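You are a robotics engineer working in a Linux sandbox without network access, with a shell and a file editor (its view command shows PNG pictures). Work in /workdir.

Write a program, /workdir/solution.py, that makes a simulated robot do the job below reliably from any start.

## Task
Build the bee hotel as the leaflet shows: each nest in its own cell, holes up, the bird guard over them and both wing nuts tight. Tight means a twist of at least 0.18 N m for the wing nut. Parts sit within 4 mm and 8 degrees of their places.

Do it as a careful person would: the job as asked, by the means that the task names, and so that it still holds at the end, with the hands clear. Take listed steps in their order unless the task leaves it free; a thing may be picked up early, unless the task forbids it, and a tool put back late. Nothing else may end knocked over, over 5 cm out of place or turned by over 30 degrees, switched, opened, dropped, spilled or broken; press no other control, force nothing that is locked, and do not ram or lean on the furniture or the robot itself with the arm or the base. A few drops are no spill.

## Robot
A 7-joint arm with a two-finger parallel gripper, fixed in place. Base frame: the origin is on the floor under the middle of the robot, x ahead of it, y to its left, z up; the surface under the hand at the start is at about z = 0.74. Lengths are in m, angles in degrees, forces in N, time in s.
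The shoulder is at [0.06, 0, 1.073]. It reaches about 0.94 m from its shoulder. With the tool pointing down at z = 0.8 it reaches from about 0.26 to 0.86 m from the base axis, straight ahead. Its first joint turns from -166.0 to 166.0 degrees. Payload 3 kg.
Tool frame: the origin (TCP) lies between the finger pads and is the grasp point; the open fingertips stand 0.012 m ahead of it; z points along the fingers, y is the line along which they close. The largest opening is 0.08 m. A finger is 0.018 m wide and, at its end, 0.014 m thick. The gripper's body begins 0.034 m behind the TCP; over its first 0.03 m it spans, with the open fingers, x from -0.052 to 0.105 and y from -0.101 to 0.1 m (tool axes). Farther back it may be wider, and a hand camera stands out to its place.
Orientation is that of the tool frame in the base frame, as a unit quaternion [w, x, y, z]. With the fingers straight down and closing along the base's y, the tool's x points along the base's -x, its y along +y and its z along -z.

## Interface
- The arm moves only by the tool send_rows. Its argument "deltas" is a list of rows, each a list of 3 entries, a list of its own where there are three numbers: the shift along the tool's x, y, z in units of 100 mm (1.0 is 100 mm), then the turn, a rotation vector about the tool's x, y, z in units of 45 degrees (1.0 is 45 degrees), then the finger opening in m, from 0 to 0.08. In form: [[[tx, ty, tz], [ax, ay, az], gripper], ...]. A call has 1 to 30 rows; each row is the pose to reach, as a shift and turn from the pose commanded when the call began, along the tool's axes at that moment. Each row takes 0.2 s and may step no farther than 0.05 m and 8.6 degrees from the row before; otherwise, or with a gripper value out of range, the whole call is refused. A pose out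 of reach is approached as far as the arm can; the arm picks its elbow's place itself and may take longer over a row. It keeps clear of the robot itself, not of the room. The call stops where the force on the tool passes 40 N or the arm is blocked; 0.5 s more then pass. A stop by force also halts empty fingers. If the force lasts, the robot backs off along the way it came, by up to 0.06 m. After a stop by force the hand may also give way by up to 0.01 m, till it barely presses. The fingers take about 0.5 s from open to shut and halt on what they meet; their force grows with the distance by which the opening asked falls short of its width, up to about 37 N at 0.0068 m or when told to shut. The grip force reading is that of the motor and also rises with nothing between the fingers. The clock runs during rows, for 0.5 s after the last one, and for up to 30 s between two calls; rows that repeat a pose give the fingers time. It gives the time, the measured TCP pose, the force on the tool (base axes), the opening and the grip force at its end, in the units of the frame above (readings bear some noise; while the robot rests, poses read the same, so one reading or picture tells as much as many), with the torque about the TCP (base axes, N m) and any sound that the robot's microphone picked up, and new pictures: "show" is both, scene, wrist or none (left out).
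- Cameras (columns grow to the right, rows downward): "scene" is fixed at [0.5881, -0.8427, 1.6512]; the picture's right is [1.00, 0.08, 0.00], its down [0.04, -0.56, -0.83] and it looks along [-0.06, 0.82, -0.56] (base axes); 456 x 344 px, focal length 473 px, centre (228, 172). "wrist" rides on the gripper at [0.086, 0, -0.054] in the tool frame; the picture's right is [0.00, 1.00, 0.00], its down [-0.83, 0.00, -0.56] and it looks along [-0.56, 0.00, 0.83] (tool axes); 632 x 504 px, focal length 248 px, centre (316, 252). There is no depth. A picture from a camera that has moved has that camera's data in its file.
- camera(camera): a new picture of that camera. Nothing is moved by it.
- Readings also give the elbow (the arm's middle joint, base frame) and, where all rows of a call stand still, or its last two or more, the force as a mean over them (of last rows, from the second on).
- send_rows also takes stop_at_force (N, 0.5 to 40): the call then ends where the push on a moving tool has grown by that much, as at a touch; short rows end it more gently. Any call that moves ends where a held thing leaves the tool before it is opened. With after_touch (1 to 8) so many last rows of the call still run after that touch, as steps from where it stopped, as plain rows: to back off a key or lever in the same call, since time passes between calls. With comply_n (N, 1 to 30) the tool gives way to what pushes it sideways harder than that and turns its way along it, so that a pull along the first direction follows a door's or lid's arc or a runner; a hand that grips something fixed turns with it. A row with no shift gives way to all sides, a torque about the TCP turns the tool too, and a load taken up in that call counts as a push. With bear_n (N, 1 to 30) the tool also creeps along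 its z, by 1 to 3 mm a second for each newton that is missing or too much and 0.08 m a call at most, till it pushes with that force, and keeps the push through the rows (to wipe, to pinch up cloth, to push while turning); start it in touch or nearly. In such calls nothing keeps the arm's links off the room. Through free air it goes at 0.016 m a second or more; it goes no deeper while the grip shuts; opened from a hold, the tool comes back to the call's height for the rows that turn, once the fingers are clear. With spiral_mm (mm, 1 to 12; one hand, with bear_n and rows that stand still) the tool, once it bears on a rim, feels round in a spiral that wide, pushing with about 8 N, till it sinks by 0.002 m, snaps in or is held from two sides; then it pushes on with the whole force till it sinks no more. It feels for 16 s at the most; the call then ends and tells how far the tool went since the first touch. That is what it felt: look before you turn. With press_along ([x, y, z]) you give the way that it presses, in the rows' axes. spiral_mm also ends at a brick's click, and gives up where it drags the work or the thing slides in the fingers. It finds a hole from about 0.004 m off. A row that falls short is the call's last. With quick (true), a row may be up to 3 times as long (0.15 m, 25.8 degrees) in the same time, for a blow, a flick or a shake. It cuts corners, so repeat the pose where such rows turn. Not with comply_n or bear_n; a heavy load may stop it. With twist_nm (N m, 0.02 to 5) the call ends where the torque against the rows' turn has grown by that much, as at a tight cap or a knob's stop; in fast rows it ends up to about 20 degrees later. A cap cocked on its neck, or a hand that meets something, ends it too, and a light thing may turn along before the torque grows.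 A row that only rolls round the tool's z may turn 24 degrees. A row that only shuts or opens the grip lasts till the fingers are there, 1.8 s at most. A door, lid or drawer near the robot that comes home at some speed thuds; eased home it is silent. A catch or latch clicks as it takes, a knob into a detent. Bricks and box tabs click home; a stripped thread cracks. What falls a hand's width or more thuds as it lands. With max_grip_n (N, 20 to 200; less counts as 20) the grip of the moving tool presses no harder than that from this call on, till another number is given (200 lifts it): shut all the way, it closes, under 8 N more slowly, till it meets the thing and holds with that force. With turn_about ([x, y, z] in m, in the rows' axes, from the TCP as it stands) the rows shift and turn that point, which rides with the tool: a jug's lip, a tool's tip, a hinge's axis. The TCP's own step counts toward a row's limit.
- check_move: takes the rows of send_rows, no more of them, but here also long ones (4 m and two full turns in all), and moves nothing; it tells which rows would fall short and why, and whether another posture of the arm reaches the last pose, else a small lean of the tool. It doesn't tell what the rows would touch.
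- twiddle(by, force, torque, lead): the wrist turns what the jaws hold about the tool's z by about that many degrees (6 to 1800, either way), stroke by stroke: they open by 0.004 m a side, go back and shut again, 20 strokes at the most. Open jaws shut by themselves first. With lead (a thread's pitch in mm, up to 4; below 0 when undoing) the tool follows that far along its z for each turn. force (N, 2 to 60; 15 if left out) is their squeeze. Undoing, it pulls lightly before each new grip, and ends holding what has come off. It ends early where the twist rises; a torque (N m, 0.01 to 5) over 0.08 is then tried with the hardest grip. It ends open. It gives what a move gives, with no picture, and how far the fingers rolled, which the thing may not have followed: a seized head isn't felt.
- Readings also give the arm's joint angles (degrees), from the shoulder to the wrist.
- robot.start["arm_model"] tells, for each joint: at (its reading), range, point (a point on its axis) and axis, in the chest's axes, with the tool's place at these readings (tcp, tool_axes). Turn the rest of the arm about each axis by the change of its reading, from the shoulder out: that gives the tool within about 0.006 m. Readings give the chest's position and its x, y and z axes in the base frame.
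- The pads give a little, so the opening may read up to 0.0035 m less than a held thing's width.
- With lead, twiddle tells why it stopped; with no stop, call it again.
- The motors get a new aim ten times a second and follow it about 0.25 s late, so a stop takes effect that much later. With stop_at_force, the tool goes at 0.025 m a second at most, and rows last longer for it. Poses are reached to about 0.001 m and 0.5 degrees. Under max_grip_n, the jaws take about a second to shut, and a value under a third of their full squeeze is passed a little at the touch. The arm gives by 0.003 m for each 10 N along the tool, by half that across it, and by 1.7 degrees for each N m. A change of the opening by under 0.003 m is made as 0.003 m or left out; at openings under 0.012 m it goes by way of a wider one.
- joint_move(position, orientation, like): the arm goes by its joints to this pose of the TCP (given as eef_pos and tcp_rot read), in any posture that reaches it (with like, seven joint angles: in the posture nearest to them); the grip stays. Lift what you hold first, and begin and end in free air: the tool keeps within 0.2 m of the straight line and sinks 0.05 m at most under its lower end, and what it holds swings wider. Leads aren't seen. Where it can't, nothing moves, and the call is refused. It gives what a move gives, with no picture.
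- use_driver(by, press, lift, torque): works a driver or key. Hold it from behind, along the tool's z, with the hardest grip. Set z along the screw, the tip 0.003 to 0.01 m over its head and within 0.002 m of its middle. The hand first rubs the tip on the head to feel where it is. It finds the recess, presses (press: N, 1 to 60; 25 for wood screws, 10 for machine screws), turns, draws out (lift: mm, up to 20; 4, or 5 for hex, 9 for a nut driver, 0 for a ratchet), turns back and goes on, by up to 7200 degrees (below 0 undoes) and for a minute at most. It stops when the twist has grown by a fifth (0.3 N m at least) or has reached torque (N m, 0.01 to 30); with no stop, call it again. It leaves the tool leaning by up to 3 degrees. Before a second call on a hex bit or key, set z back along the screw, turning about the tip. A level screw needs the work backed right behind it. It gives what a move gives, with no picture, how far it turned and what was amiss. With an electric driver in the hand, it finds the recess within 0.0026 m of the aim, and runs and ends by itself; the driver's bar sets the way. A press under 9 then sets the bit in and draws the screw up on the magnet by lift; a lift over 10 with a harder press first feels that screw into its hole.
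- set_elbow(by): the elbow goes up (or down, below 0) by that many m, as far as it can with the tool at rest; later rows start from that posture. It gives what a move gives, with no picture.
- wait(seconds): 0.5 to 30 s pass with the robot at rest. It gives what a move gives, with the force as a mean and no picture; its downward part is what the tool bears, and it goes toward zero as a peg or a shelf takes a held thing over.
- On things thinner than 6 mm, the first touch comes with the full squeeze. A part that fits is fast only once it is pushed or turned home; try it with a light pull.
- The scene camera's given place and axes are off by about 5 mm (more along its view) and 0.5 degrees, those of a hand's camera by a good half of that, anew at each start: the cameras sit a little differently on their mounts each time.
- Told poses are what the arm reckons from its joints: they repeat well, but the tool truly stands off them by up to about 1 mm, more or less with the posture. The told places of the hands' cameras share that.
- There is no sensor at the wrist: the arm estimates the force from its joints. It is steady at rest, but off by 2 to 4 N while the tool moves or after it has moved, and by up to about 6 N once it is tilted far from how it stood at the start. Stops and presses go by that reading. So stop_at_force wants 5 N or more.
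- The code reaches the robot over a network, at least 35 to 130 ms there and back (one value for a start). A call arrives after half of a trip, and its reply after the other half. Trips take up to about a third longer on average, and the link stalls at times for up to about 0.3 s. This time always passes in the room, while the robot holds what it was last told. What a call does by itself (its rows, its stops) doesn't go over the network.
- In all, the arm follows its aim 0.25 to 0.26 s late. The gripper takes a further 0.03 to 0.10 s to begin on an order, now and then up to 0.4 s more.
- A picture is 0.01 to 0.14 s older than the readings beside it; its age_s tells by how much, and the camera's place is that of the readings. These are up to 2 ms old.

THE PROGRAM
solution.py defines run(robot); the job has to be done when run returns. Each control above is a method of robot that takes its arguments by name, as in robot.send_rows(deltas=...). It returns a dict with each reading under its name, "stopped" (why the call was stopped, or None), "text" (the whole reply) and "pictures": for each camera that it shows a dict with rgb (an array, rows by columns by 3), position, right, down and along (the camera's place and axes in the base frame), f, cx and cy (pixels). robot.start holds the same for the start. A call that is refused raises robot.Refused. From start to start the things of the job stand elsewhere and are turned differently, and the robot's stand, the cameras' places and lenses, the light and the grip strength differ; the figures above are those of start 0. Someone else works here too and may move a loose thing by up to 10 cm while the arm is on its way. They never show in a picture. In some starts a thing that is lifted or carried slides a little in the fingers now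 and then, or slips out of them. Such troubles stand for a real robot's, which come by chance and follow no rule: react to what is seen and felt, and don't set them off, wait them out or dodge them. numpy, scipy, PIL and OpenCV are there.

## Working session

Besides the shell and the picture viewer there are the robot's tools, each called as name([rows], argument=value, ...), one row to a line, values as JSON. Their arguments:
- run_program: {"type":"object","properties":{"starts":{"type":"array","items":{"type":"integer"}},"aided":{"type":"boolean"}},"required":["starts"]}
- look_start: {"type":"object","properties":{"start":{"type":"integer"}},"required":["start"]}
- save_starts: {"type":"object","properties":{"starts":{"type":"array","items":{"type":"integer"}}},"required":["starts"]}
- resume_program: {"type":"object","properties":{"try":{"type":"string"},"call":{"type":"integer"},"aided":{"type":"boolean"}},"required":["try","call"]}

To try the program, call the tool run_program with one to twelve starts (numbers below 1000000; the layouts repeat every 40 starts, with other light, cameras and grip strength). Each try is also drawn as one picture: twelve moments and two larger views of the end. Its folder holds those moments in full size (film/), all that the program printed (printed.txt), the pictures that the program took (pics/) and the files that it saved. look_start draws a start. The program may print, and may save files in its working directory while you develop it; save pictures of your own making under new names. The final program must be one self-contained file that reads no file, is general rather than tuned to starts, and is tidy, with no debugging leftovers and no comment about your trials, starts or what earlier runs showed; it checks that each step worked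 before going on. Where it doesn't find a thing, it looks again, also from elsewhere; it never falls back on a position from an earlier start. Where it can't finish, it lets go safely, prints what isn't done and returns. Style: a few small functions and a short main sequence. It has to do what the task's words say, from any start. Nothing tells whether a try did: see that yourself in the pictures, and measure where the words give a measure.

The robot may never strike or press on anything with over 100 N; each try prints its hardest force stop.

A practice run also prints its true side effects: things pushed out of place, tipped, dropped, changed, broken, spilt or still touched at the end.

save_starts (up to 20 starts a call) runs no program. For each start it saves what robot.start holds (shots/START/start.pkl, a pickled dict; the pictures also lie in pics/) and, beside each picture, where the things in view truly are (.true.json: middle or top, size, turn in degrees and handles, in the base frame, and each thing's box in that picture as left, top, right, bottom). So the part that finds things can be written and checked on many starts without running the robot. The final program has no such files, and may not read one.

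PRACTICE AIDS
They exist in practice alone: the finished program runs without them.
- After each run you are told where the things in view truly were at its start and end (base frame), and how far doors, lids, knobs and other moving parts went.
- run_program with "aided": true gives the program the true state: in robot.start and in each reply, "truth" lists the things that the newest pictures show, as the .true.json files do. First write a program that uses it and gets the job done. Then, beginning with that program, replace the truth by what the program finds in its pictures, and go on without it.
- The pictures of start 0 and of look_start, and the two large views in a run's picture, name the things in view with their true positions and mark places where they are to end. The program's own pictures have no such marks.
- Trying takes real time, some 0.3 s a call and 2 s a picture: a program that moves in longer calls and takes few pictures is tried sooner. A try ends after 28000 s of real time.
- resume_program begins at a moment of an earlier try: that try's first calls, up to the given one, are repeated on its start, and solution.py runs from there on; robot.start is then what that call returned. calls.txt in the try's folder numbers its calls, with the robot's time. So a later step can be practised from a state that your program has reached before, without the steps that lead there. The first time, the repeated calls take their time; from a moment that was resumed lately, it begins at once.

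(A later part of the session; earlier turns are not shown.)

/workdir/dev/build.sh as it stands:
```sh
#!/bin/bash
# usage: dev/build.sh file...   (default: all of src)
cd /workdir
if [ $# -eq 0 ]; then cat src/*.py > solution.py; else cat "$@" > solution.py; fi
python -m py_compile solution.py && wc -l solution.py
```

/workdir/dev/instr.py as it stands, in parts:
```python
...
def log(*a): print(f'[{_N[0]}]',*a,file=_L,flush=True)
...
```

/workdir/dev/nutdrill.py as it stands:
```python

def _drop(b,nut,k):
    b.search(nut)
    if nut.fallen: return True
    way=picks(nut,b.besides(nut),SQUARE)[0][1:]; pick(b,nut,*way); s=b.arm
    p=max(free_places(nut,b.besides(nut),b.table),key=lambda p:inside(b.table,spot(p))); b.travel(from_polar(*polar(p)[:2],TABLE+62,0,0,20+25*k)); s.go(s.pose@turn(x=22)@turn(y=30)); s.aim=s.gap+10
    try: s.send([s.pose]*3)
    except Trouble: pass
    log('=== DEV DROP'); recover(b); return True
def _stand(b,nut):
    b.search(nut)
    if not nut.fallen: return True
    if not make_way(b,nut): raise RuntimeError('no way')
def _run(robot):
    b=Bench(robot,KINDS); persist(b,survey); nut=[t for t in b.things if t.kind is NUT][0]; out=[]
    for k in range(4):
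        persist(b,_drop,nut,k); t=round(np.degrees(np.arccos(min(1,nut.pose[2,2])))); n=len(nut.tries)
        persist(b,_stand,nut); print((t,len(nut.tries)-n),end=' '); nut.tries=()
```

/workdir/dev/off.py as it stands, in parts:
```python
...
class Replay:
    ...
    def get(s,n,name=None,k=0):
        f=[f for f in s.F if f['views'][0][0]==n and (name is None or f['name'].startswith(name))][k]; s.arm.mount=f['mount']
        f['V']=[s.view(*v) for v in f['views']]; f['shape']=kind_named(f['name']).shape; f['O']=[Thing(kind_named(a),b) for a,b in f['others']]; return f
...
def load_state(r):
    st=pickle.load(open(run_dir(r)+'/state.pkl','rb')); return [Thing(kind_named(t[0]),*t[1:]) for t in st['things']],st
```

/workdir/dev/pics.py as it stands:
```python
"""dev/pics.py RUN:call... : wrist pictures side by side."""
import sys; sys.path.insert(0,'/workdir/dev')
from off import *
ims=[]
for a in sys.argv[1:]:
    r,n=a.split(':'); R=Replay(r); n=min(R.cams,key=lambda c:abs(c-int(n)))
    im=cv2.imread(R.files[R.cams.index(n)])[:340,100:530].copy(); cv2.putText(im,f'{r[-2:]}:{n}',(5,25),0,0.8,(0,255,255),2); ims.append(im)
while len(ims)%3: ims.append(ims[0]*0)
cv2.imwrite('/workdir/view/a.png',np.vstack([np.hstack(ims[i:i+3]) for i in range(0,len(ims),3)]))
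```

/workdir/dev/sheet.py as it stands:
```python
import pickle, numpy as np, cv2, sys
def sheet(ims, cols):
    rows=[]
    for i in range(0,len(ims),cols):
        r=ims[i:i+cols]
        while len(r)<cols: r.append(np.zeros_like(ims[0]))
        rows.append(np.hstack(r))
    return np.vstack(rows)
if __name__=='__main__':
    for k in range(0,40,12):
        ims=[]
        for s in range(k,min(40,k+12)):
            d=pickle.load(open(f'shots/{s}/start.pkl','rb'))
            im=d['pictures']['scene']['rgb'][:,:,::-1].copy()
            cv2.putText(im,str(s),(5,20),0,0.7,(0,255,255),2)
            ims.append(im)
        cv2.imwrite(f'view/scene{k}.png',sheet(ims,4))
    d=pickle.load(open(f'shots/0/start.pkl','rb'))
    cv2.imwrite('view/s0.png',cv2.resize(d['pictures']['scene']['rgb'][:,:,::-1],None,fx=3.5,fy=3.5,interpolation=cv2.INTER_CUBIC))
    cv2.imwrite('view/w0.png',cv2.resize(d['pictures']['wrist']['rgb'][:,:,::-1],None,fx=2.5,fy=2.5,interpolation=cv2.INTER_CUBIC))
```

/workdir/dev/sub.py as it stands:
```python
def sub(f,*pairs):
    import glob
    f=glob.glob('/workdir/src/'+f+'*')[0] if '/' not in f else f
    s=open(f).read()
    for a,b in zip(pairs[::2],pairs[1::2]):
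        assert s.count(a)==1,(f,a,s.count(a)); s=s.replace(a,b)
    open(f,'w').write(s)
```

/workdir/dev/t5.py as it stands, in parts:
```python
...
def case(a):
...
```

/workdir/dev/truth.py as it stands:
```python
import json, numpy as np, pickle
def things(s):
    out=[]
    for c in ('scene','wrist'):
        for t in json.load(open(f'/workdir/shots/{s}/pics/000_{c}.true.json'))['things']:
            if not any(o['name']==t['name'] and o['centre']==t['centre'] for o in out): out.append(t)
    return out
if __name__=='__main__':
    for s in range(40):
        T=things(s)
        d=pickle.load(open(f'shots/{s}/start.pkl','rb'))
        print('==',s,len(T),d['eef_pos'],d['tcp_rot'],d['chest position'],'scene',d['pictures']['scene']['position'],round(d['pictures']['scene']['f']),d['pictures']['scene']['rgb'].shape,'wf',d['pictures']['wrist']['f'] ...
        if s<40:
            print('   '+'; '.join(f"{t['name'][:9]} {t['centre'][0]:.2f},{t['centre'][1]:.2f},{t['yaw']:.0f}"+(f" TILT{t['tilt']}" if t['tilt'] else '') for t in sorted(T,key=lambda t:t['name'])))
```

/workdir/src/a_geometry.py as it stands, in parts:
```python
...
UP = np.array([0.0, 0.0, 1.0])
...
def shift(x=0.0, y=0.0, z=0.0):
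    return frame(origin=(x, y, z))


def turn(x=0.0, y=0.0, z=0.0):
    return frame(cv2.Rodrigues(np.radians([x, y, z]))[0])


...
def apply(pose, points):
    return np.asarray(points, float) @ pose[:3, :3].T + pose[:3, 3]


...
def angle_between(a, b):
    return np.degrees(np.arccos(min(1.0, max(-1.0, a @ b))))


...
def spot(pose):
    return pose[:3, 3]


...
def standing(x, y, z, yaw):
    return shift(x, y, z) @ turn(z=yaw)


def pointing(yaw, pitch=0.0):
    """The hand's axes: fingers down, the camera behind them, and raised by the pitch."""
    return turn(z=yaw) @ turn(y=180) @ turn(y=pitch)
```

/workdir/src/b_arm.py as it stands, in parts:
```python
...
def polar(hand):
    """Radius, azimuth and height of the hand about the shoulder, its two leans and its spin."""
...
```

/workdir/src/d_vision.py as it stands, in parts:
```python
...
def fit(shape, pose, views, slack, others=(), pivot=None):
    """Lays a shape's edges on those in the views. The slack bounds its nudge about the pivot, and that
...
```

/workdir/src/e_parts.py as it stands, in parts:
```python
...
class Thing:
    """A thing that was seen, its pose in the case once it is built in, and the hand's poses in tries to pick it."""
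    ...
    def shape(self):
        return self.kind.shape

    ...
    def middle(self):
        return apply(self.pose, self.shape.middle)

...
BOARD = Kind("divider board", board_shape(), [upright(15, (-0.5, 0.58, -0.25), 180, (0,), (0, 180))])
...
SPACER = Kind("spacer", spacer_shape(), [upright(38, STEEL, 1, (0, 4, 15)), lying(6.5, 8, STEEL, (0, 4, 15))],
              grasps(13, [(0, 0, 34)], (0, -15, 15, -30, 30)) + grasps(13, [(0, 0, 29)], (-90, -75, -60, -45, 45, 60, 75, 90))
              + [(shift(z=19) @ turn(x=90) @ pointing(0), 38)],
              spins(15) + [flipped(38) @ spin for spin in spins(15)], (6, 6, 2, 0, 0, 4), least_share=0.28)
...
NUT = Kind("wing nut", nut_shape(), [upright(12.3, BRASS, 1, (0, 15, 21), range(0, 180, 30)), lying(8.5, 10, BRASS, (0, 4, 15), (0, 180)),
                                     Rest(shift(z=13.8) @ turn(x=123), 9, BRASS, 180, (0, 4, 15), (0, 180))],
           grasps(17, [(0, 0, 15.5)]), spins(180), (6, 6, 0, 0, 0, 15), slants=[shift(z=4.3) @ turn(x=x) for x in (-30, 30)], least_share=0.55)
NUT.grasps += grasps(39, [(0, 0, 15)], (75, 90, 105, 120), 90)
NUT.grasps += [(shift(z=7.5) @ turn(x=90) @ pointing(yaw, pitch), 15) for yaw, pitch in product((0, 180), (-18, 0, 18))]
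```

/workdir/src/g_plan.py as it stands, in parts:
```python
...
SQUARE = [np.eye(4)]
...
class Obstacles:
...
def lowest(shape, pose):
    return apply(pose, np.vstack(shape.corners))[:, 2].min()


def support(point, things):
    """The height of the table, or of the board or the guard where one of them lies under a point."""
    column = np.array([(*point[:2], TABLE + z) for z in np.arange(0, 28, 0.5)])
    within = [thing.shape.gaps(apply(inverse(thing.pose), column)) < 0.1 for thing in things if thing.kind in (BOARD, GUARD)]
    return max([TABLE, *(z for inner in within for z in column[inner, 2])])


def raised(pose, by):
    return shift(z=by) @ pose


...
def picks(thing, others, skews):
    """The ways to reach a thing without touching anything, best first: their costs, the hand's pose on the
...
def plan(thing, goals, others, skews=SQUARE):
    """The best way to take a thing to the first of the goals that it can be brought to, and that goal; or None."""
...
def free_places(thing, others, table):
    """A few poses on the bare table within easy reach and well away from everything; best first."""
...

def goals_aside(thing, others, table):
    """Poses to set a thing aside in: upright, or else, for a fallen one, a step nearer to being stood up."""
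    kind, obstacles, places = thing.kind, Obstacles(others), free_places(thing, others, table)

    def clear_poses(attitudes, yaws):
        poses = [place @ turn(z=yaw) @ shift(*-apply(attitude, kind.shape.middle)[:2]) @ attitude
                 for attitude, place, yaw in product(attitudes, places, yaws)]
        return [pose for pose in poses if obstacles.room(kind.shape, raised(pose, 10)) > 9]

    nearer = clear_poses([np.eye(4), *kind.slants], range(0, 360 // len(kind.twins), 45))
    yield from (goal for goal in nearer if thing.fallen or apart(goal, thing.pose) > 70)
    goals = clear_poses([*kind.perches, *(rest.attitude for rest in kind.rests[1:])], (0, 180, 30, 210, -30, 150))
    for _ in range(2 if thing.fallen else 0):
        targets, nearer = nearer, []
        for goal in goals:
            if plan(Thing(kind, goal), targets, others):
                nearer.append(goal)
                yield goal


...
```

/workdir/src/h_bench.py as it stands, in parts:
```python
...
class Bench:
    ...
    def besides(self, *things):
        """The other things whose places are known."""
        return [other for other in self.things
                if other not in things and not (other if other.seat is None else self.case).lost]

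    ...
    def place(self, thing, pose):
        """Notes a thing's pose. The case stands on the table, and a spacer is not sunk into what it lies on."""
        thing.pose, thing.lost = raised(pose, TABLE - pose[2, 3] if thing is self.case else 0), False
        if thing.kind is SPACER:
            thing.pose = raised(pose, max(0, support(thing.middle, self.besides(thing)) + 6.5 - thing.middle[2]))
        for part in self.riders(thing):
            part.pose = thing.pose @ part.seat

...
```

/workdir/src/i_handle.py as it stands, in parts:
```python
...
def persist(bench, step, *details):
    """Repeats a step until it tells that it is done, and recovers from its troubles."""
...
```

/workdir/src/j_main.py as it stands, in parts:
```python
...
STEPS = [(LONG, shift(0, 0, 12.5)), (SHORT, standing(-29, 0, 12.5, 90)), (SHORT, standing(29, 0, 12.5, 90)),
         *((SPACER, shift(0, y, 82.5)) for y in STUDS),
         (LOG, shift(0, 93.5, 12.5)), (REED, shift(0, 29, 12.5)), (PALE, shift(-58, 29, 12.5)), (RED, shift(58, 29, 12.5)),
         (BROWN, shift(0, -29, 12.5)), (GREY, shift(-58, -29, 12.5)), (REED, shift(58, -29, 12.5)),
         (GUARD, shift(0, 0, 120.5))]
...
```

run_program(starts=[60,62], aided=true)

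```text
start 60: the program ran to its end; ended at 799 s after 444 calls; force stops 0; side effects: none; picture: runs/040_start60/film.png
truly, at the start (base frame, m): bee hotel case middle [0.567, 0.143, 0.814], turned -89.0 degrees; long divider middle [0.524, -0.096, 0.79], turned -85.0 degrees; short divider middle [0.46, -0.073, 0.79], turned -85.0 degrees; spacer middle [0.405, -0.305, 0.759], turned -120.0 degrees; short divider middle [0.402, -0.078, 0.79], turned -85.0 degrees; spacer middle [0.566, -0.263, 0.759], turned -58.0 degrees; pale nest block middle [0.346, 0.504, 0.785], turned -145.0 degrees; reed bundle middle [0.369, 0.628, 0.785], turned -165.0 degrees; red nest block middle [0.377, 0.188, 0.785], turned 119.0 degrees; grey nest block middle [0.579, 0.575, 0.785], turned -70.0 degrees; brown nest block middle [0.571, 0.432, 0.785], turned 169.0 degrees; reed bundle middle [0.462, 0.539, 0.785], turned -76.0 degrees; nest log middle [0.443, 0.371, 0.785], turned -130.0 degrees; bird guard middle [0.716, -0.217, 0.748], turned -71.0 degrees; wing nut middle [0.474, -0.229, 0.772], turned -85.0 degrees; wing nut middle [0.416, -0.234, 0.772], turned -85.0 degrees
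truly, at the end (base frame, m): bee hotel case middle [0.567, 0.143, 0.814], turned -89.0 degrees; long divider middle [0.524, -0.096, 0.79], turned -85.0 degrees; short divider middle [0.46, -0.073, 0.79], turned -85.0 degrees; spacer middle [0.405, -0.305, 0.759], turned -120.0 degrees; short divider middle [0.402, -0.078, 0.79], turned -85.0 degrees; spacer middle [0.566, -0.263, 0.759], turned -58.0 degrees; pale nest block middle [0.346, 0.504, 0.785], turned -145.0 degrees; reed bundle middle [0.369, 0.628, 0.785], turned -165.0 degrees; red nest block middle [0.377, 0.188, 0.785], turned 119.0 degrees; grey nest block middle [0.579, 0.575, 0.785], turned -70.0 degrees; brown nest block middle [0.571, 0.432, 0.785], turned 169.0 degrees; reed bundle middle [0.462, 0.539, 0.785], turned -76.0 degrees; nest log middle [0.443, 0.371, 0.785], turned -130.0 degrees; bird guard middle [0.716, -0.217, 0.748], turned -71.0 degrees; wing nut middle [0.474, -0.229, 0.772], turned -85.0 degrees; wing nut middle [0.574, -0.432, 0.748], turned 134.0 degrees
(0, 0) (0, 0) <run_path>.Trouble: the parts are in each other's way

start 62: the program ran to its end; ended at 636 s after 364 calls; force stops 0; side effects: none; picture: runs/040_start62/film.png
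truly, at the start (base frame, m): bee hotel case middle [0.537, -0.292, 0.814], turned -136.0 degrees; long divider middle [0.302, -0.455, 0.79], turned -137.0 degrees; short divider middle [0.28, -0.39, 0.79], turned -137.0 degrees; spacer middle [0.359, -0.576, 0.762], turned -87.0 degrees; short divider middle [0.24, -0.348, 0.79], turned -137.0 degrees; spacer middle [0.325, -0.284, 0.759], turned -12.0 degrees; pale nest block middle [0.413, -0.174, 0.785], turned 86.0 degrees; reed bundle middle [0.848, -0.12, 0.785], turned 43.0 degrees; red nest block middle [0.451, -0.066, 0.785], turned -102.0 degrees; grey nest block middle [0.799, 0.014, 0.785], turned -33.0 degrees; brown nest block middle [0.664, -0.168, 0.785], turned -29.0 degrees; reed bundle middle [0.616, -0.094, 0.785], turned 27.0 degrees; nest log middle [0.588, 0.036, 0.785], turned -93.0 degrees; bird guard middle [0.393, -0.558, 0.748], turned 30.0 degrees; wing nut middle [0.166, -0.497, 0.772], turned -137.0 degrees; wing nut middle [0.126, -0.454, 0.772], turned -137.0 degrees
truly, at the end (base frame, m): bee hotel case middle [0.537, -0.292, 0.814], turned -136.0 degrees; long divider middle [0.302, -0.455, 0.79], turned -137.0 degrees; short divider middle [0.28, -0.39, 0.79], turned -137.0 degrees; spacer middle [0.359, -0.576, 0.762], turned -87.0 degrees; short divider middle [0.24, -0.348, 0.79], turned -137.0 degrees; spacer middle [0.325, -0.284, 0.759], turned -12.0 degrees; pale nest block middle [0.413, -0.174, 0.785], turned 86.0 degrees; red nest block middle [0.451, -0.066, 0.785], turned -102.0 degrees; reed bundle middle [0.616, -0.094, 0.785], turned 27.0 degrees; bird guard middle [0.393, -0.558, 0.748], turned 30.0 degrees; wing nut middle [0.166, -0.497, 0.772], turned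 -137.0 degrees; wing nut middle [0.031, -0.669, 0.748], turned 88.0 degrees; divider board middle [0.238, -0.43, 0.754], turned -137.0 degrees
(1, 0) <run_path>.Trouble: the wing nut is not where it was
```

```bash
cd /workdir && cat > dev/nl.sh <<'EOF'
for r in runs/$1*; do echo "## $r"; sed -n '/surveyed/,$p' $r/log.txt | grep "plan\|grip 0\|TROUBLE in [a-z_]* : [^d]\|DROP\|lined\|heard\|TRUE off\|passed\|aside" | grep -v "NONE\|feel True\|in build_in\|gap 0.0" | sed 's/CALL.*heard/heard/; s/wing nut//; s/  */ /g; s/np.float64//g; s/array//; s/TRUE off.* at/T at/; s/in case.*//' | cut -c1-110 | awk '{k=$0; sub(/^\[[0-9]*\]/,"",k); if(k!=p) print; p=k}' | head -50; done
EOF
bash dev/nl.sh 040
```

```text
## runs/040_start60
[33] grip 0 gap 15.9 f 34.9 
[38] === DEV DROP
[43] T at [0.567, -0.376, 0.751] tilt 0
[55] grip 0 gap 15.9 f 35.0 
[60] === DEV DROP
[65] T at [0.495, -0.383, 0.751] tilt 0
[77] grip 0 gap 15.9 f 34.8 
[82] === DEV DROP
[88] T at [0.587, -0.407, 0.748] tilt 90
[92] plan [662.35 -37.37 756.26 -11.74 12.14 48.89] g [ 2.55 -8.42 7.28] w 15 goal [670.09 -39.06 748.5 ] up 0
[101] grip 0 gap 15.0 f 35.0 
[108] lined up rise 1 [667.46 -39.68 762.92 0. -0. -0.32] 
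[117] === set_aside True fallen True 
[117] plan [672.28 -39.48 756.52 3.84 15.55 -6.27] g [ 2.16 -7.58 7.21] w 15 goal [670.09 -39.06 748.5 ] up 0.
[126] grip 0 gap 15.3 f 35.1 
[133] lined up rise 1 [667.85 -39.67 762.08 0. 0. -0.33] 
[142] === set_aside True fallen True 
[142] plan [672.99 -39.49 756.27 3.88 14.94 -8.33] g [ 2.03 -7.4 7.28] w 15 goal [670.09 -39.06 748.5 ] up 0.0
[151] grip 0 gap 15.3 f 34.7 
[158] lined up rise 1 [664.18 -39.71 765.57 -0.99 6.4 0.5 ] 
[167] === set_aside True fallen True (2.2s)
[167] plan [666.5 -39.7 755.94 3.45 -4.17 -7.72] g [ 1.78 -6.96 7. ] w 15 goal [670.09 -39.06 748.5 ] up 0.0 
[176] grip 0 gap 15.9 f 35.0 
[185] lined up rise 3 [668.39 -39.77 760.78 0.51 -13.73 -0.73] 
[194] === set_aside True fallen True (2.1s)
[194] plan [672.84 -39.66 755.61 4.23 -0.96 -6.15] g [ 2.05 -6.51 6.99] w 15 goal [670.09 -39.06 748.5 ] up 0.
[203] grip 0 gap 15.6 f 34.7 
[210] lined up rise 3 [667.96 -39.66 761.01 -0.11 -18. -0.34] 
[219] === set_aside True fallen True (13.7s)
[219] plan [670.25 -40.54 754.46 3.33 0.64 89.43] g [-0.12 8.22 9.6 ] w 39 goal [670.09 -39.06 748.5 ] up 0.0 
[228] grip 0 gap 38.4 f 35.4 
[235] lined up rise 1 [670.14 -40.08 762.52 -27.51 -0.47 90.7 ] 
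[245] === set_aside True fallen True 
[245] plan [673.13 -39.74 758.2 5.97 16.4 179.11] g [ 2.65 -8.93 6.58] w 15 goal [670.09 -39.06 748.5 ] up 0.0
[254] grip 0 gap 15.0 f 34.4 
[261] lined up rise 1 [667.36 -39.62 763.43 -0. 0. 179.62] 
[271] === set_aside True fallen True 
[271] plan [671.34 -39.69 757.05 6.9 13.76 166.37] g [ 2.16 -8.04 7. ] w 15 goal [670.09 -39.06 748.5 ] up 0.0
[280] grip 0 gap 15.0 f 34.8 
[287] lined up rise 1 [668.39 -39.6 761.58 0. -0. 179.92] 
[297] === set_aside True fallen True 
[297] plan [671.79 -39.56 757.49 7.45 14.56 168.13] g [ 2.37 -8.38 6.85] w 15 goal [670.09 -39.06 748.5 ] up 0
[306] grip 0 gap 18.0 f 35.0 
[306] TROUBLE in set_aside : the fingers missed the 
[315] plan [666.09 -39.41 756.2 2.4 -9.67 -2.08] g [-1.25 -7.42 7.14] w 15 goal [670.09 -39.06 748.5 ] up 0.0 
[324] grip 0 gap 15.3 f 34.5 
[333] lined up rise 1 [668.46 -39.71 761.93 0.2 -4.48 -0.97] 
[342] === set_aside True fallen True (2.3s)
[342] plan [666.18 -39.46 755. 1.91 3.22 3.75] g [-1.64 -6.16 7.27] w 15 goal [670.09 -39.06 748.5 ] up 0.0 
[351] grip 0 gap 15.6 f 35.1 
## runs/040_start62
[33] grip 0 gap 15.8 f 34.4 
[38] === DEV DROP
[43] T at [0.072, -0.574, 0.751] tilt 0
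[55] grip 0 gap 15.8 f 34.0 
[60] === DEV DROP
[65] T at [0.102, -0.686, 0.748] tilt 90
[69] plan [684.86 -86.2 757.69 -5.36 17.51 30.74] g [ 3.01 -9.37 6.77] w 15 goal [670.09 -91.06 748.5 ] up 0.0
[78] grip 0 gap 18.5 f 34.1 
[78] TROUBLE in set_aside : the fingers missed the 
[86] plan [679.66 -86.39 755.29 7.42 -7.43 40.9 ] g [-1.4 -7.55 7.4 ] w 15 goal [670.09 -91.06 748.5 ] up 0.0 
[95] grip 0 gap 14.9 f 33.6 
[102] lined up rise 1 [671.64 -91.62 761.46 0.03 -2.44 -1.55] 
[111] === set_aside True fallen True 
[111] plan [667.45 -91.43 755.64 3.09 3.47 7.64] g [-1.78 -6.67 7.07] w 15 goal [670.09 -91.06 748.5 ] up 0.0 
[120] grip 0 gap 15.5 f 34.1 
[127] lined up rise 1 [668.77 -91.73 762.64 -1.22 11.9 1.33] 
[136] === set_aside True fallen True 
[136] plan [667.58 -92.82 757.57 19.49 -3.03 88.76] g [ 0.42 9.34 14.25] w 39 goal [670.02 -92.47 744.3 ] up 0
[141] TROUBLE in set_aside : the is not where it was
[150] plan [667.73 -92.79 757.84 29.16 -3.14 88.25] g [ 0.39 10. 12.46] w 39 goal [670.02 -92.47 744.3 ] up 0.
[155] TROUBLE in set_aside : the is not where it was
[164] plan [667.41 -92.73 755.53 2.86 -1.63 88.33] g [ 0.25 7.73 10. ] w 39 goal [670.09 -91.06 748.5 ] up 0.0
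[173] grip 0 gap 38.6 f 33.5 
[180] lined up rise 1 [669.96 -92.09 762.82 -25.14 -0.04 90.29] 
[190] === set_aside True fallen True 
[190] plan [666.35 -91.66 754.92 2.27 2.14 0.51] g [-1.72 -6.04 7.25] w 15 goal [670.09 -91.06 748.5 ] up 0.0 
[199] grip 0 gap 15.8 f 33.7 
[206] lined up rise 1 [670.07 -91.74 761.3 -1.11 15.11 1.38] 
[215] === set_aside True fallen True 
[215] plan [670.99 -91.67 756.98 4.44 15.41 -4.59] g [ 2.25 -7.97 7.04] w 15 goal [670.09 -91.06 748.5 ] up 0.
[224] grip 0 gap 15.2 f 34.5 
[231] lined up rise 1 [667.77 -91.66 762.47 -0. 0. -0.34] 
[240] === set_aside True fallen True (2.0s)
[240] plan [673.17 -91.52 757.02 6.07 15.3 -10.45] g [ 2.31 -7.99 7.04] w 15 goal [670.09 -91.06 748.5 ] up 0.
[249] grip 0 gap 18.8 f 33.9 
[249] TROUBLE in set_aside : the fingers missed the 
[257] plan [668.47 -91.24 756.95 3.65 -11.48 -1.07] g [-1.62 -8.03 6.95] w 15 goal [670.09 -91.06 748.5 ] up 0
[266] grip 0 gap 15.2 f 34.0 
[273] lined up rise 1 [669.56 -91.71 763.59 0. 0. -2.64] 
[282] === set_aside True fallen True (2.2s)
[282] plan [665.82 -91.58 757.13 4.21 -16.23 2.88] g [-2.38 -8.07 7.01] w 15 goal [670.09 -91.06 748.5 ] up 0.
[291] grip 0 gap 15.2 f 34.1 
[298] lined up rise 1 [672.35 -91.64 762.8 0. 0. -0.46] 
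[307] === set_aside True fallen True 
[307] plan [672.47 -91.5 755.9 0.56 15.31 1.06] g [ 1.94 -7.08 7.39] w 15 goal [670.09 -91.06 748.5 ] up 0.0 
[316] grip 0 gap 15.2 f 33.7 
[323] lined up rise 1 [668.07 -91.69 761.58 0. 0. -0.31] 
[332] === set_aside True fallen True 
[332] plan [673.34 -91.64 755.05 2.7 -1.55 -10.31] g [ 1.86 -6.09 7.17] w 15 goal [670.09 -91.06 748.5 ] up 0.
[341] grip 0 gap 15.8 f 34.1 
```

```bash
cd /workdir && python - <<'EOF'
import sys; sys.path.insert(0,'dev')
from sub import sub
sub('e_','pointing(yaw, pitch), 15) for yaw','pointing(yaw, pitch), 17) for yaw')
sub('g_','''def goals_aside(''','''def cradles(things):
    """Poses of a nut that lies in a groove of the board, where it can't roll onto one wing."""
    return [board.pose @ standing(x, y, 35.3, yaw) @ turn(x=90) @ shift(z=-11) for board in things if board.kind is BOARD
            for y, x, yaw in product((-120, -62, 0), (-60, -10), (90, 270))]


def goals_aside(''',
'''    goals = clear_poses([*kind.perches, *(rest.attitude for rest in kind.rests[1:])], (0, 180, 30, 210, -30, 150))
''','''    attitudes = [*kind.perches, *(rest.attitude for rest in kind.rests[1:])]
    goals = cradles(others) if kind is NUT else clear_poses(attitudes, (0, 180, 30, 210, -30, 150))
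''')
s=open('dev/nutdrill.py').read()
s=s.replace("persist(b,survey); nut=","persist(b,survey); [persist(b,build_in,*st) for st in STEPS[:3]]; nut=").replace('TABLE+62','TABLE+68').replace('turn(x=22)@turn(y=30)','turn(x=28)@turn(y=25)')
open('dev/nutdrill.py','w').write(s)
EOF
dev/build.sh src/*.py dev/instr.py dev/nutdrill.py; cd dev && time python t5.py "[(s,i) for s in range(6) for i in range(4)]" v
```

```text
1657 solution.py
13 of 24 mean picks 1.5
0:0 1s r545 z748 wing ~(r538 l15 s61) wing (r520 l0 s0)
0:1 0s r571 z749 !!the hand can't
0:2 4s r568 z749 wing ~(r566 l3 s-8) wing ~(r421 l15 s128) wing (r520 l0 s0)
0:3 2s r558 z769 wing ~(r568 l4 s146) wing ~(r421 l15 s128) wing (r520 l0 s0)
1:0 4s r574 z764 wing ~(r577 l0 s178) wing ~(r426 l15 s98) wing (r550 l0 s0)
1:1 0s r584 z749 !!the hand can't
1:2 2s r628 z749 wing ~(r643 l20 s189) wing (r550 l0 s0)
1:3 0s r517 z769 !!the hand can't
2:0 1s r532 z748 wing ~(r546 l16 s178) wing (r670 l0 s-0)
2:1 2s r531 z749 wing ~(r534 l33 s-91) wing ~(r401 l15 s125) wing (r430 l0 s-0)
2:2 5s r489 z776 wing ~(r483 l3 s57) wing ~(r396 l0 s-56) wing (r430 l0 s45)
2:3 0s r625 z754 !!the hand can't
3:0 1s r585 z748 !!the hand can't
3:1 5s r579 z764 wing ~(r579 l3 s181) wing ~(r480 l15 s108) wing (r520 l0 s0)
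3:2 0s r547 z749 !!the hand can't
3:3 0s r657 z754 !!the hand can't
4:0 1s r545 z748 !!the hand can't
4:1 0s r542 z749 !!the hand can't
4:2 3s r535 z764 wing ~(r540 l3 s143) wing ~(r430 l15 s104) wing (r550 l0 s0)
4:3 0s r508 z754 !!the hand can't
5:0 2s r553 z748 wing ~(r560 l18 s108) wing ~(r447 l15 s101) wing (r550 l0 s0)
5:1 0s r547 z749 !!the hand can't
5:2 4s r554 z764 wing ~(r557 l3 s149) wing ~(r447 l15 s101) wing (r550 l0 s0)
5:3 2s r573 z781 wing ~(r575 l4 s-82) wing ~(r447 l15 s101) wing (r550 l0 s0)
real	0m21.311s
user	0m41.273s
sys	0m0.259s
```

run_program(starts=[60,62], aided=true)

```text
start 60: the program ran to its end; ended at 184 s after 98 calls; force stops 0; side effects: none; picture: runs/041_start60/film.png
truly, at the start (base frame, m): bee hotel case middle [0.567, 0.143, 0.814], turned -89.0 degrees; long divider middle [0.524, -0.096, 0.79], turned -85.0 degrees; short divider middle [0.46, -0.073, 0.79], turned -85.0 degrees; spacer middle [0.405, -0.305, 0.759], turned -120.0 degrees; short divider middle [0.402, -0.078, 0.79], turned -85.0 degrees; spacer middle [0.566, -0.263, 0.759], turned -58.0 degrees; pale nest block middle [0.346, 0.504, 0.785], turned -145.0 degrees; reed bundle middle [0.369, 0.628, 0.785], turned -165.0 degrees; red nest block middle [0.377, 0.188, 0.785], turned 119.0 degrees; grey nest block middle [0.579, 0.575, 0.785], turned -70.0 degrees; brown nest block middle [0.571, 0.432, 0.785], turned 169.0 degrees; reed bundle middle [0.462, 0.539, 0.785], turned -76.0 degrees; nest log middle [0.443, 0.371, 0.785], turned -130.0 degrees; bird guard middle [0.716, -0.217, 0.748], turned -71.0 degrees; wing nut middle [0.474, -0.229, 0.772], turned -85.0 degrees; wing nut middle [0.416, -0.234, 0.772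], turned -85.0 degrees
truly, at the end (base frame, m): bee hotel case middle [0.567, 0.143, 0.814], turned -89.0 degrees; long divider middle [0.532, 0.142, 0.788], turned -89.0 degrees; short divider middle [0.532, 0.113, 0.788], turned -179.0 degrees; spacer middle [0.405, -0.305, 0.759], turned -120.0 degrees; short divider middle [0.531, 0.171, 0.788], turned -179.0 degrees; spacer middle [0.566, -0.263, 0.759], turned -58.0 degrees; pale nest block middle [0.346, 0.504, 0.785], turned -145.0 degrees; reed bundle middle [0.369, 0.628, 0.785], turned -165.0 degrees; red nest block middle [0.377, 0.188, 0.785], turned 119.0 degrees; grey nest block middle [0.579, 0.575, 0.785], turned -70.0 degrees; brown nest block middle [0.571, 0.432, 0.785], turned 169.0 degrees; reed bundle middle [0.462, 0.539, 0.785], turned -76.0 degrees; nest log middle [0.443, 0.371, 0.785], turned -130.0 degrees; bird guard middle [0.716, -0.217, 0.748], turned -71.0 degrees; wing nut middle [0.568, -0.423, 0.748], turned -150.0 degrees; wing nut middle [0.416, -0.234, 0.772], turned -85.0 degrees
RuntimeError: no way

start 62: the program ran to its end; ended at 266 s after 146 calls; force stops 0; side effects: none; picture: runs/041_start62/film.png
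truly, at the start (base frame, m): bee hotel case middle [0.537, -0.292, 0.814], turned -136.0 degrees; long divider middle [0.302, -0.455, 0.79], turned -137.0 degrees; short divider middle [0.28, -0.39, 0.79], turned -137.0 degrees; spacer middle [0.359, -0.576, 0.762], turned -87.0 degrees; short divider middle [0.24, -0.348, 0.79], turned -137.0 degrees; spacer middle [0.325, -0.284, 0.759], turned -12.0 degrees; pale nest block middle [0.413, -0.174, 0.785], turned 86.0 degrees; reed bundle middle [0.848, -0.12, 0.785], turned 43.0 degrees; red nest block middle [0.451, -0.066, 0.785], turned -102.0 degrees; grey nest block middle [0.799, 0.014, 0.785], turned -33.0 degrees; brown nest block middle [0.664, -0.168, 0.785], turned -29.0 degrees; reed bundle middle [0.616, -0.094, 0.785], turned 27.0 degrees; nest log middle [0.588, 0.036, 0.785], turned -93.0 degrees; bird guard middle [0.393, -0.558, 0.748], turned 30.0 degrees; wing nut middle [0.166, -0.497, 0.772], turned -137.0 degrees; wing nut middle [0.126, -0.454, 0.772], turned -137.0 degrees
truly, at the end (base frame, m): bee hotel case middle [0.537, -0.292, 0.814], turned -136.0 degrees; long divider middle [0.513, -0.267, 0.788], turned -136.0 degrees; short divider middle [0.492, -0.287, 0.788], turned 134.0 degrees; spacer middle [0.359, -0.576, 0.762], turned -87.0 degrees; short divider middle [0.533, -0.247, 0.788], turned 134.0 degrees; spacer middle [0.325, -0.284, 0.759], turned -12.0 degrees; pale nest block middle [0.413, -0.174, 0.785], turned 86.0 degrees; reed bundle middle [0.848, -0.12, 0.785], turned 43.0 degrees; red nest block middle [0.451, -0.066, 0.785], turned -102.0 degrees; grey nest block middle [0.799, 0.014, 0.785], turned -33.0 degrees; brown nest block middle [0.664, -0.168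, 0.785], turned -29.0 degrees; reed bundle middle [0.616, -0.094, 0.785], turned 27.0 degrees; nest log middle [0.588, 0.036, 0.785], turned -93.0 degrees; bird guard middle [0.393, -0.558, 0.748], turned 30.0 degrees; wing nut middle [0.166, -0.497, 0.772], turned -137.0 degrees; wing nut middle [0.107, -0.703, 0.748], turned 3.0 degrees
(90, 1) RuntimeError: no way
```

```bash
cd /workdir && sed -i 's#/surveyed/#/DEV DROP/#' dev/nl.sh && bash dev/nl.sh 041
```

```text
## runs/041_start60
[89] === DEV DROP
[94] T at [0.568, -0.423, 0.748] tilt 123
[98] === set_aside False fallen True 
## runs/041_start62
[89] === DEV DROP
[94] T at [0.054, -0.588, 0.748] tilt 90
[98] plan [590.28 -90.63 755.42 4.18 14.41 163.82] g [ 0. 6.92 15. ] w 39 goal [640.02 -92.49 744.3 ] up 0.9 
[107] grip 0 gap 38.6 f 34.2 
[115] lined up rise 1 [639.93 -92.25 767.55 44.7 0.4 -89.74] 
[120] T at [0.028, -0.639, 0.751] tilt 0
[124] === set_aside True fallen False 
[132] grip 0 gap 15.8 f 34.0 
[137] === DEV DROP
[142] T at [0.107, -0.703, 0.748] tilt 123
[146] === set_aside False fallen True 
```

```bash
cd /workdir && python - <<'EOF'
import sys; sys.path.insert(0,'dev')
from off import *
for r in ('041_start60','041_start62'):
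    th,st=load_state(r); t=[t for t in th if t.kind is NUT and t.fallen][0]; O=[o for o in th if o is not t]
    print(t.middle, angle_between(t.pose[:3,2],UP), t.pose[2,:3], lowest(t.shape,t.pose), polar(t.pose)[:2])
    P=picks(t,O,SQUARE); print([(round(p[0]),polar(t.pose@p[1]).round(),spot(p[2]).round(1),p[3]) for p in P])
    print([ (bool(plan(t,[g],O)),bool(plan(Thing(NUT,g),[standing(*free_places(t,O,st['table'])[0][:3,3],y)@s for y in range(0,180,45) for s in NUT.slants],O))) for g in cradles(O)])
EOF
```

```text
[ 567.47 -421.58  746.1 ] 122.76070428872497 [-0.    0.84 -0.54] 738.2451007190103 [651.06 -39.44]
[]
[(False, True), (False, False), (False, True), (False, False), (False, True), (False, True), (False, True), (False, True), (False, True), (False, True), (False, True), (False, True)]
[ 107.42 -701.77  746.33] 123.94936887973834 [-0.02 -0.83 -0.56] 738.3737935824122 [694.25 -86.13]
[]
[(False, True), (False, False), (False, True), (False, True), (False, True), (False, True), (False, True), (False, True), (False, True), (False, True), (False, True), (False, True)]
```

```bash
cd /workdir && python - <<'EOF'
import sys; sys.path.insert(0,'dev')
from sub import sub
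sub('h_','''        if thing.kind is SPACER:
            thing.pose = raised(pose, max(0, support(thing.middle, self.besides(thing)) + 6.5 - thing.middle[2]))
''','''        if thing.kind in (SPACER, NUT) and thing.fallen:
            thing.pose = raised(pose, max(0, support(thing.middle, self.besides(thing)) - lowest(thing.shape, pose)))
''','and a spacer is not sunk into','and a small part is not sunk into')
EOF
dev/build.sh src/*.py dev/instr.py dev/nutdrill.py
```

```text
1657 solution.py
```

run_program(starts=[60,62], aided=true)

```text
start 60: the program ran to its end; ended at 539 s after 296 calls; force stops 0; side effects: none; picture: runs/042_start60/film.png
truly, at the start (base frame, m): bee hotel case middle [0.567, 0.143, 0.814], turned -89.0 degrees; long divider middle [0.524, -0.096, 0.79], turned -85.0 degrees; short divider middle [0.46, -0.073, 0.79], turned -85.0 degrees; spacer middle [0.405, -0.305, 0.759], turned -120.0 degrees; short divider middle [0.402, -0.078, 0.79], turned -85.0 degrees; spacer middle [0.566, -0.263, 0.759], turned -58.0 degrees; pale nest block middle [0.346, 0.504, 0.785], turned -145.0 degrees; reed bundle middle [0.369, 0.628, 0.785], turned -165.0 degrees; red nest block middle [0.377, 0.188, 0.785], turned 119.0 degrees; grey nest block middle [0.579, 0.575, 0.785], turned -70.0 degrees; brown nest block middle [0.571, 0.432, 0.785], turned 169.0 degrees; reed bundle middle [0.462, 0.539, 0.785], turned -76.0 degrees; nest log middle [0.443, 0.371, 0.785], turned -130.0 degrees; bird guard middle [0.716, -0.217, 0.748], turned -71.0 degrees; wing nut middle [0.474, -0.229, 0.772], turned -85.0 degrees; wing nut middle [0.416, -0.234, 0.772], turned -85.0 degrees
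truly, at the end (base frame, m): bee hotel case middle [0.567, 0.143, 0.814], turned -89.0 degrees; long divider middle [0.532, 0.142, 0.788], turned -89.0 degrees; short divider middle [0.533, 0.113, 0.788], turned -179.0 degrees; spacer middle [0.405, -0.305, 0.759], turned -120.0 degrees; short divider middle [0.531, 0.171, 0.788], turned -179.0 degrees; spacer middle [0.566, -0.263, 0.759], turned -58.0 degrees; pale nest block middle [0.346, 0.504, 0.785], turned -145.0 degrees; reed bundle middle [0.369, 0.628, 0.785], turned -165.0 degrees; red nest block middle [0.377, 0.188, 0.785], turned 119.0 degrees; grey nest block middle [0.579, 0.575, 0.785], turned -70.0 degrees; brown nest block middle [0.571, 0.432, 0.785], turned 169.0 degrees; reed bundle middle [0.462, 0.539, 0.785], turned -76.0 degrees; nest log middle [0.443, 0.371, 0.785], turned -130.0 degrees; bird guard middle [0.716, -0.217, 0.748], turned -71.0 degrees; wing nut middle [0.474, -0.229, 0.772], turned -85.0 degrees; wing nut middle [0.514, -0.451, 0.751], turned -40.0 degrees
(90, 4) (124, 5) IndexError: list index out of range

start 62: the program ran to its end; ended at 891 s after 504 calls; force stops 0; side effects: none; picture: runs/042_start62/film.png
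truly, at the start (base frame, m): bee hotel case middle [0.537, -0.292, 0.814], turned -136.0 degrees; long divider middle [0.302, -0.455, 0.79], turned -137.0 degrees; short divider middle [0.28, -0.39, 0.79], turned -137.0 degrees; spacer middle [0.359, -0.576, 0.762], turned -87.0 degrees; short divider middle [0.24, -0.348, 0.79], turned -137.0 degrees; spacer middle [0.325, -0.284, 0.759], turned -12.0 degrees; pale nest block middle [0.413, -0.174, 0.785], turned 86.0 degrees; reed bundle middle [0.848, -0.12, 0.785], turned 43.0 degrees; red nest block middle [0.451, -0.066, 0.785], turned -102.0 degrees; grey nest block middle [0.799, 0.014, 0.785], turned -33.0 degrees; brown nest block middle [0.664, -0.168, 0.785], turned -29.0 degrees; reed bundle middle [0.616, -0.094, 0.785], turned 27.0 degrees; nest log middle [0.588, 0.036, 0.785], turned -93.0 degrees; bird guard middle [0.393, -0.558, 0.748], turned 30.0 degrees; wing nut middle [0.166, -0.497, 0.772], turned -137.0 degrees; wing nut middle [0.126, -0.454, 0.772], turned -137.0 degrees
truly, at the end (base frame, m): bee hotel case middle [0.537, -0.292, 0.814], turned -136.0 degrees; long divider middle [0.512, -0.267, 0.788], turned -136.0 degrees; short divider middle [0.492, -0.287, 0.788], turned 134.0 degrees; spacer middle [0.359, -0.576, 0.762], turned -87.0 degrees; short divider middle [0.534, -0.247, 0.788], turned 134.0 degrees; spacer middle [0.325, -0.284, 0.759], turned -12.0 degrees; pale nest block middle [0.413, -0.174, 0.785], turned 86.0 degrees; reed bundle middle [0.848, -0.12, 0.785], turned 43.0 degrees; grey nest block middle [0.799, 0.014, 0.785], turned -33.0 degrees; brown nest block middle [0.664, -0.168, 0.785], turned -29.0 degrees; reed bundle middle [0.616, -0.094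, 0.785], turned 27.0 degrees; nest log middle [0.588, 0.036, 0.785], turned -93.0 degrees; bird guard middle [0.393, -0.558, 0.748], turned 30.0 degrees; wing nut middle [0.166, -0.497, 0.772], turned -137.0 degrees; wing nut middle [0.029, -0.64, 0.751], turned -93.0 degrees; divider board middle [0.238, -0.43, 0.754], turned -137.0 degrees
(94, 4) (90, 7) (90, 2) (123, 2)
```

```bash
cd /workdir && bash dev/nl.sh 042
```

```text
## runs/042_start60
[91] === DEV DROP
[96] T at [0.588, -0.382, 0.748] tilt 90
[100] plan [648.15 -36.04 753.89 -1.39 -1.47 131.98] g [-1.49 -5.22 7.52] w 17 goal [339.63 -5.95 775.3 ] up 0
[109] grip 0 gap 16.2 f 35.3 
[116] lined up rise 5 [342.52 -7.32 786.24 -3.82 17.86 12.41] 
[125] === set_aside True fallen True (2.5s)
[125] plan [342.84 -8.54 783.23 21.22 4.66 100.24] g [-0.12 8.34 14.02] w 39 goal [640.02 -44.49 744.3 ] up 0.
[130] TROUBLE in set_aside : the is not where it was
[139] plan [342.78 -8.5 783.79 22.83 5.63 100.24] g [-0.23 8.97 13.66] w 39 goal [640.02 -44.49 744.3 ] up 0.9
[144] TROUBLE in set_aside : the is not where it was
[153] plan [342.77 -8.53 782.09 7. 2.52 100.4 ] g [-0.15 7.24 14.07] w 39 goal [640.02 -44.49 744.3 ] up 0.9 
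[162] grip 0 gap 38.4 f 35.6 
[171] lined up rise 3 [639.81 -44.2 767.38 57.31 1.78 -86.41] 
[178] T at [0.514, -0.45, 0.751] tilt 0
[180] === set_aside True fallen False 
[188] grip 0 gap 15.9 f 35.2 
[193] === DEV DROP
[198] T at [0.591, -0.423, 0.748] tilt 123
[202] plan [681.25 -38.45 754.37 0.11 3.55 186.18] g [ 0.08 7.32 10.16] w 39 goal [338.83 -5.97 775.3 ] up -0.
[211] grip 0 gap 38.4 f 34.7 
[218] lined up rise 1 [341.44 -7.88 788.74 -25.66 -5.89 102.98] 
[228] === set_aside True fallen True 
[228] plan [342.84 -8.4 782.51 18.43 4.42 103.5 ] g [ 0. 7.47 14.48] w 39 goal [640.02 -44.49 744.3 ] up 0.9 
[233] TROUBLE in set_aside : the is not where it was
[242] plan [342.74 -8.41 782.81 20.74 5.23 103.58] g [-0.03 7.9 14.12] w 39 goal [640.02 -44.49 744.3 ] up 0.9
[247] TROUBLE in set_aside : the is not where it was
[256] plan [342.78 -8.4 781.21 5.03 1.56 103.69] g [-0.04 6.25 14.43] w 39 goal [640.02 -44.49 744.3 ] up 0.9 
[265] grip 0 gap 38.4 f 35.1 
[274] lined up rise 3 [639.89 -44.19 767.33 57.12 -1.08 -90.09] 
[281] T at [0.514, -0.451, 0.751] tilt 0
[283] === set_aside True fallen True 
[283] plan [638.62 -44.59 758.48 -7.33 -4.9 -1.44] g [ 0.03 -0.11 15.85] w 17 goal [640. -44. 740.] up 1.0 
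[288] TROUBLE in set_aside : the is not where it was
## runs/042_start62
[91] === DEV DROP
[96] T at [0.075, -0.526, 0.748] tilt 90
[100] plan [529.54 -88.19 757.53 17.3 3.22 -66.42] g [ 2.58 -8.35 6.9 ] w 17 goal [381.22 -56.26 775.3 ] up 0.
[110] grip 0 gap 18.8 f 33.7 
[118] lined up rise 1 [379.86 -57.35 789.65 -0. 0. 10.44] 
[127] === set_aside True fallen True (2.5s)
[127] plan [383.57 -58.13 782.72 18.51 3.63 102.12] g [ 0.04 7.67 14.48] w 39 goal [640.02 -92.49 744.3 ] up 0
[132] TROUBLE in set_aside : the is not where it was
[141] plan [383.85 -58.12 783.02 23.6 5.23 101.83] g [-0.04 8.25 13.67] w 39 goal [640.02 -92.49 744.3 ] up 0.
[146] TROUBLE in set_aside : the is not where it was
[155] plan [383.63 -58.11 782.01 11. 1.94 102.16] g [ 0.05 7.34 13.55] w 39 goal [640.02 -92.49 744.3 ] up 0.9
[164] grip 0 gap 38.3 f 33.5 
[175] lined up rise 1 [639.69 -92.29 769.19 52.97 -3.27 -89.24] 
[180] T at [0.028, -0.638, 0.751] tilt 0
[184] === set_aside True fallen False (2.1s)
[192] grip 0 gap 15.8 f 34.2 
[197] === DEV DROP
[202] T at [0.105, -0.712, 0.748] tilt 90
[206] plan [709.32 -86.34 755.64 -15.59 -0.23 92.02] g [ 1.93 -6.91 7.46] w 17 goal [380.68 -56.47 775.3 ] up 
[215] grip 0 gap 15.2 f 34.4 
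[222] lined up rise 9 [379.5 -57.59 783.95 1.03 -4.3 10.36] 
[231] === set_aside True fallen True 
[231] plan [384.02 -58.21 784.41 17.64 6.44 101.29] g [-0.46 9.33 14.42] w 39 goal [640.02 -92.49 744.3 ] up 0
[236] TROUBLE in set_aside : the is not where it was
[245] plan [384.32 -58.21 785.07 24.78 8.01 100.82] g [-0.57 10.31 13.02] w 39 goal [640.02 -92.49 744.3 ] up 
[250] TROUBLE in set_aside : the is not where it was
[259] plan [384.44 -58.19 784.27 10.57 5.82 101.13] g [-0.62 9.55 13.05] w 39 goal [640.02 -92.49 744.3 ] up 0
[264] TROUBLE in set_aside : the is not where it was
[273] plan [384.08 -58.18 782.26 -3.05 1.8 101.96] g [-0.33 7.63 13.32] w 39 goal [381.45 -56.4 775.3 ] up -0.
[282] grip 0 gap 38.6 f 34.2 
[289] lined up rise 1 [384.3 -58.72 789.75 -12.46 -3.85 101.23] 
[299] === set_aside True fallen True 
[299] plan [384.9 -58.67 782.79 -8.44 0.28 102.35] g [-0.29 7.9 14.06] w 39 goal [381.52 -56.39 775.3 ] up -0.
[308] grip 0 gap 38.6 f 33.9 
[315] lined up rise 1 [384.42 -58.74 789.3 -11.64 -4.06 101.18] 
[325] === set_aside True fallen True 
[325] plan [385.48 -58.88 783.41 8.31 4.64 101.91] g [-0.43 8.62 13.62] w 39 goal [640.02 -92.49 744.3 ] up 0.
[334] grip 0 gap 38.3 f 33.8 
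[343] lined up rise 3 [640.25 -92.45 768.6 58.01 1.62 -87.36] 
[348] T at [0.028, -0.639, 0.751] tilt 0
[352] === set_aside True fallen False 
[360] grip 0 gap 15.8 f 34.1 
[365] === DEV DROP
[371] T at [0.124, -0.707, 0.748] tilt 90
[375] plan [706.36 -84.95 753.98 -1.88 -0.73 121.68] g [-1.52 -5.29 7.47] w 17 goal [381.78 -56.4 775.3 ] up -
[384] grip 0 gap 15.8 f 33.9 
[393] lined up rise 3 [383.88 -57.59 787.13 -3.66 14.22 13.17] 
[402] === set_aside True fallen True (2.1s)
[402] plan [384.58 -58.89 784.87 25.22 2.96 89.95] g [-0.52 10.11 13.17] w 39 goal [640.02 -92.49 744.3 ] up 0
[411] grip 0 gap 38.6 f 34.3 
```

```bash
cd /workdir && grep -h -B1 "TROUBLE in set_aside : the wing nut is not where" runs/042*/log.txt | grep "fit" | cut -c1-100; python dev/pics.py 042_start60:130 042_start62:132 042_start60:288 2>&1 | tail -1
```

```text
[130]    fit wing nut  0.47 [ 0.49  1.97 -0.    8.42 -2.36  0.91] [130]
[144]    fit wing nut  0.50 [ 0.74  3.11 -0.    9.61 -0.65 -0.66] [144]
[233]    fit wing nut  0.49 [-0.07 -2.49 -0.   -7.37  0.51  0.63] [233]
[247]    fit wing nut  0.44 [-0.59 -2.   -0.   -6.11  1.48  1.24] [247]
[288]    fit wing nut  0.40 [ 1.11 -0.3  -0.76 -0.   -0.    0.71] [288]
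[132]    fit wing nut  0.49 [ 0.56  3.23 -0.    6.85  2.77 -0.98] [132]
[146]    fit wing nut  0.43 [ 0.54  3.17 -0.    9.62  0.82  0.8 ] [146]
[236]    fit wing nut  0.51 [ 0.35  2.66 -0.    6.72 -3.1   4.63] [236]
[250]    fit wing nut  0.49 [ 0.49  2.5  -0.   11.32 -3.    3.34] [250]
[264]    fit wing nut  0.54 [-0.09  0.35 -0.    4.02  1.66 -3.32] [264]
```

View /workdir/view/a.png

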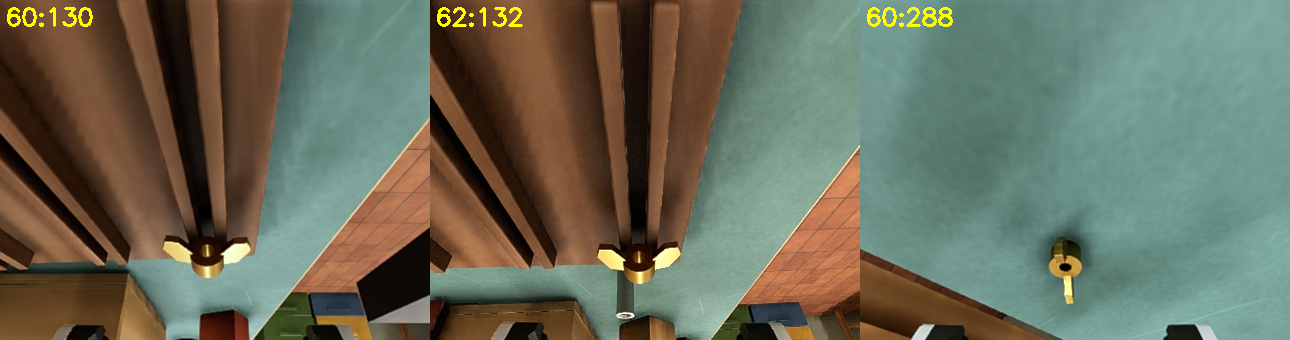

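```bash
cd /workdir && python - <<'EOF'
import sys; sys.path.insert(0,'dev')
from off import *
for r,ns in (('042_start60',(130,144,233,247)),('042_start62',(132,146,236,250,264))):
    R=Replay(r)
    for n in ns:
        f=R.get(n,'wing'); out=[]
        for sl in ((5,5,2,6,6,10),(5,5,3,4,4,10),(5,5,4,3,3,10)):
            p,s=fit(NUT.shape,f['before'],f['V'],sl,f['O']); out.append((round(float(s),2),round(float(apply(p,NUT.shape.middle)[2]-apply(f['before'],NUT.shape.middle)[2]),1),round(float(angle_between(p[:3,2],UP)))))
        print(n,round(angle_between(f['before'][:3,2],UP)),round(apply(f['before'],NUT.shape.middle)[2],1),out)
EOF
```

```text
130 102 775.3 [(0.74, -2.6, 92), (0.6, -3.0, 95), (0.48, -3.6, 100)]
144 100 775.3 [(0.72, -2.5, 92), (0.74, -2.6, 93), (0.73, -2.6, 93)]
233 97 775.3 [(0.8, -2.4, 91), (0.81, -3.3, 92), (0.8, -3.4, 92)]
247 98 775.3 [(0.75, -2.8, 91), (0.72, -2.9, 91), (0.74, -3.1, 92)]
132 97 775.3 [(0.81, -3.0, 91), (0.81, -3.3, 91), (0.81, -3.5, 92)]
146 102 775.3 [(0.77, -2.9, 91), (0.77, -3.1, 92), (0.54, -2.9, 100)]
236 98 775.3 [(0.71, -2.6, 90), (0.74, -2.8, 91), (0.71, -3.0, 92)]
250 103 775.3 [(0.79, -2.4, 91), (0.57, -2.2, 98), (0.54, 0.5, 103)]
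264 102 775.3 [(0.78, -1.9, 91), (0.53, -1.7, 99), (0.51, -1.8, 100)]
```

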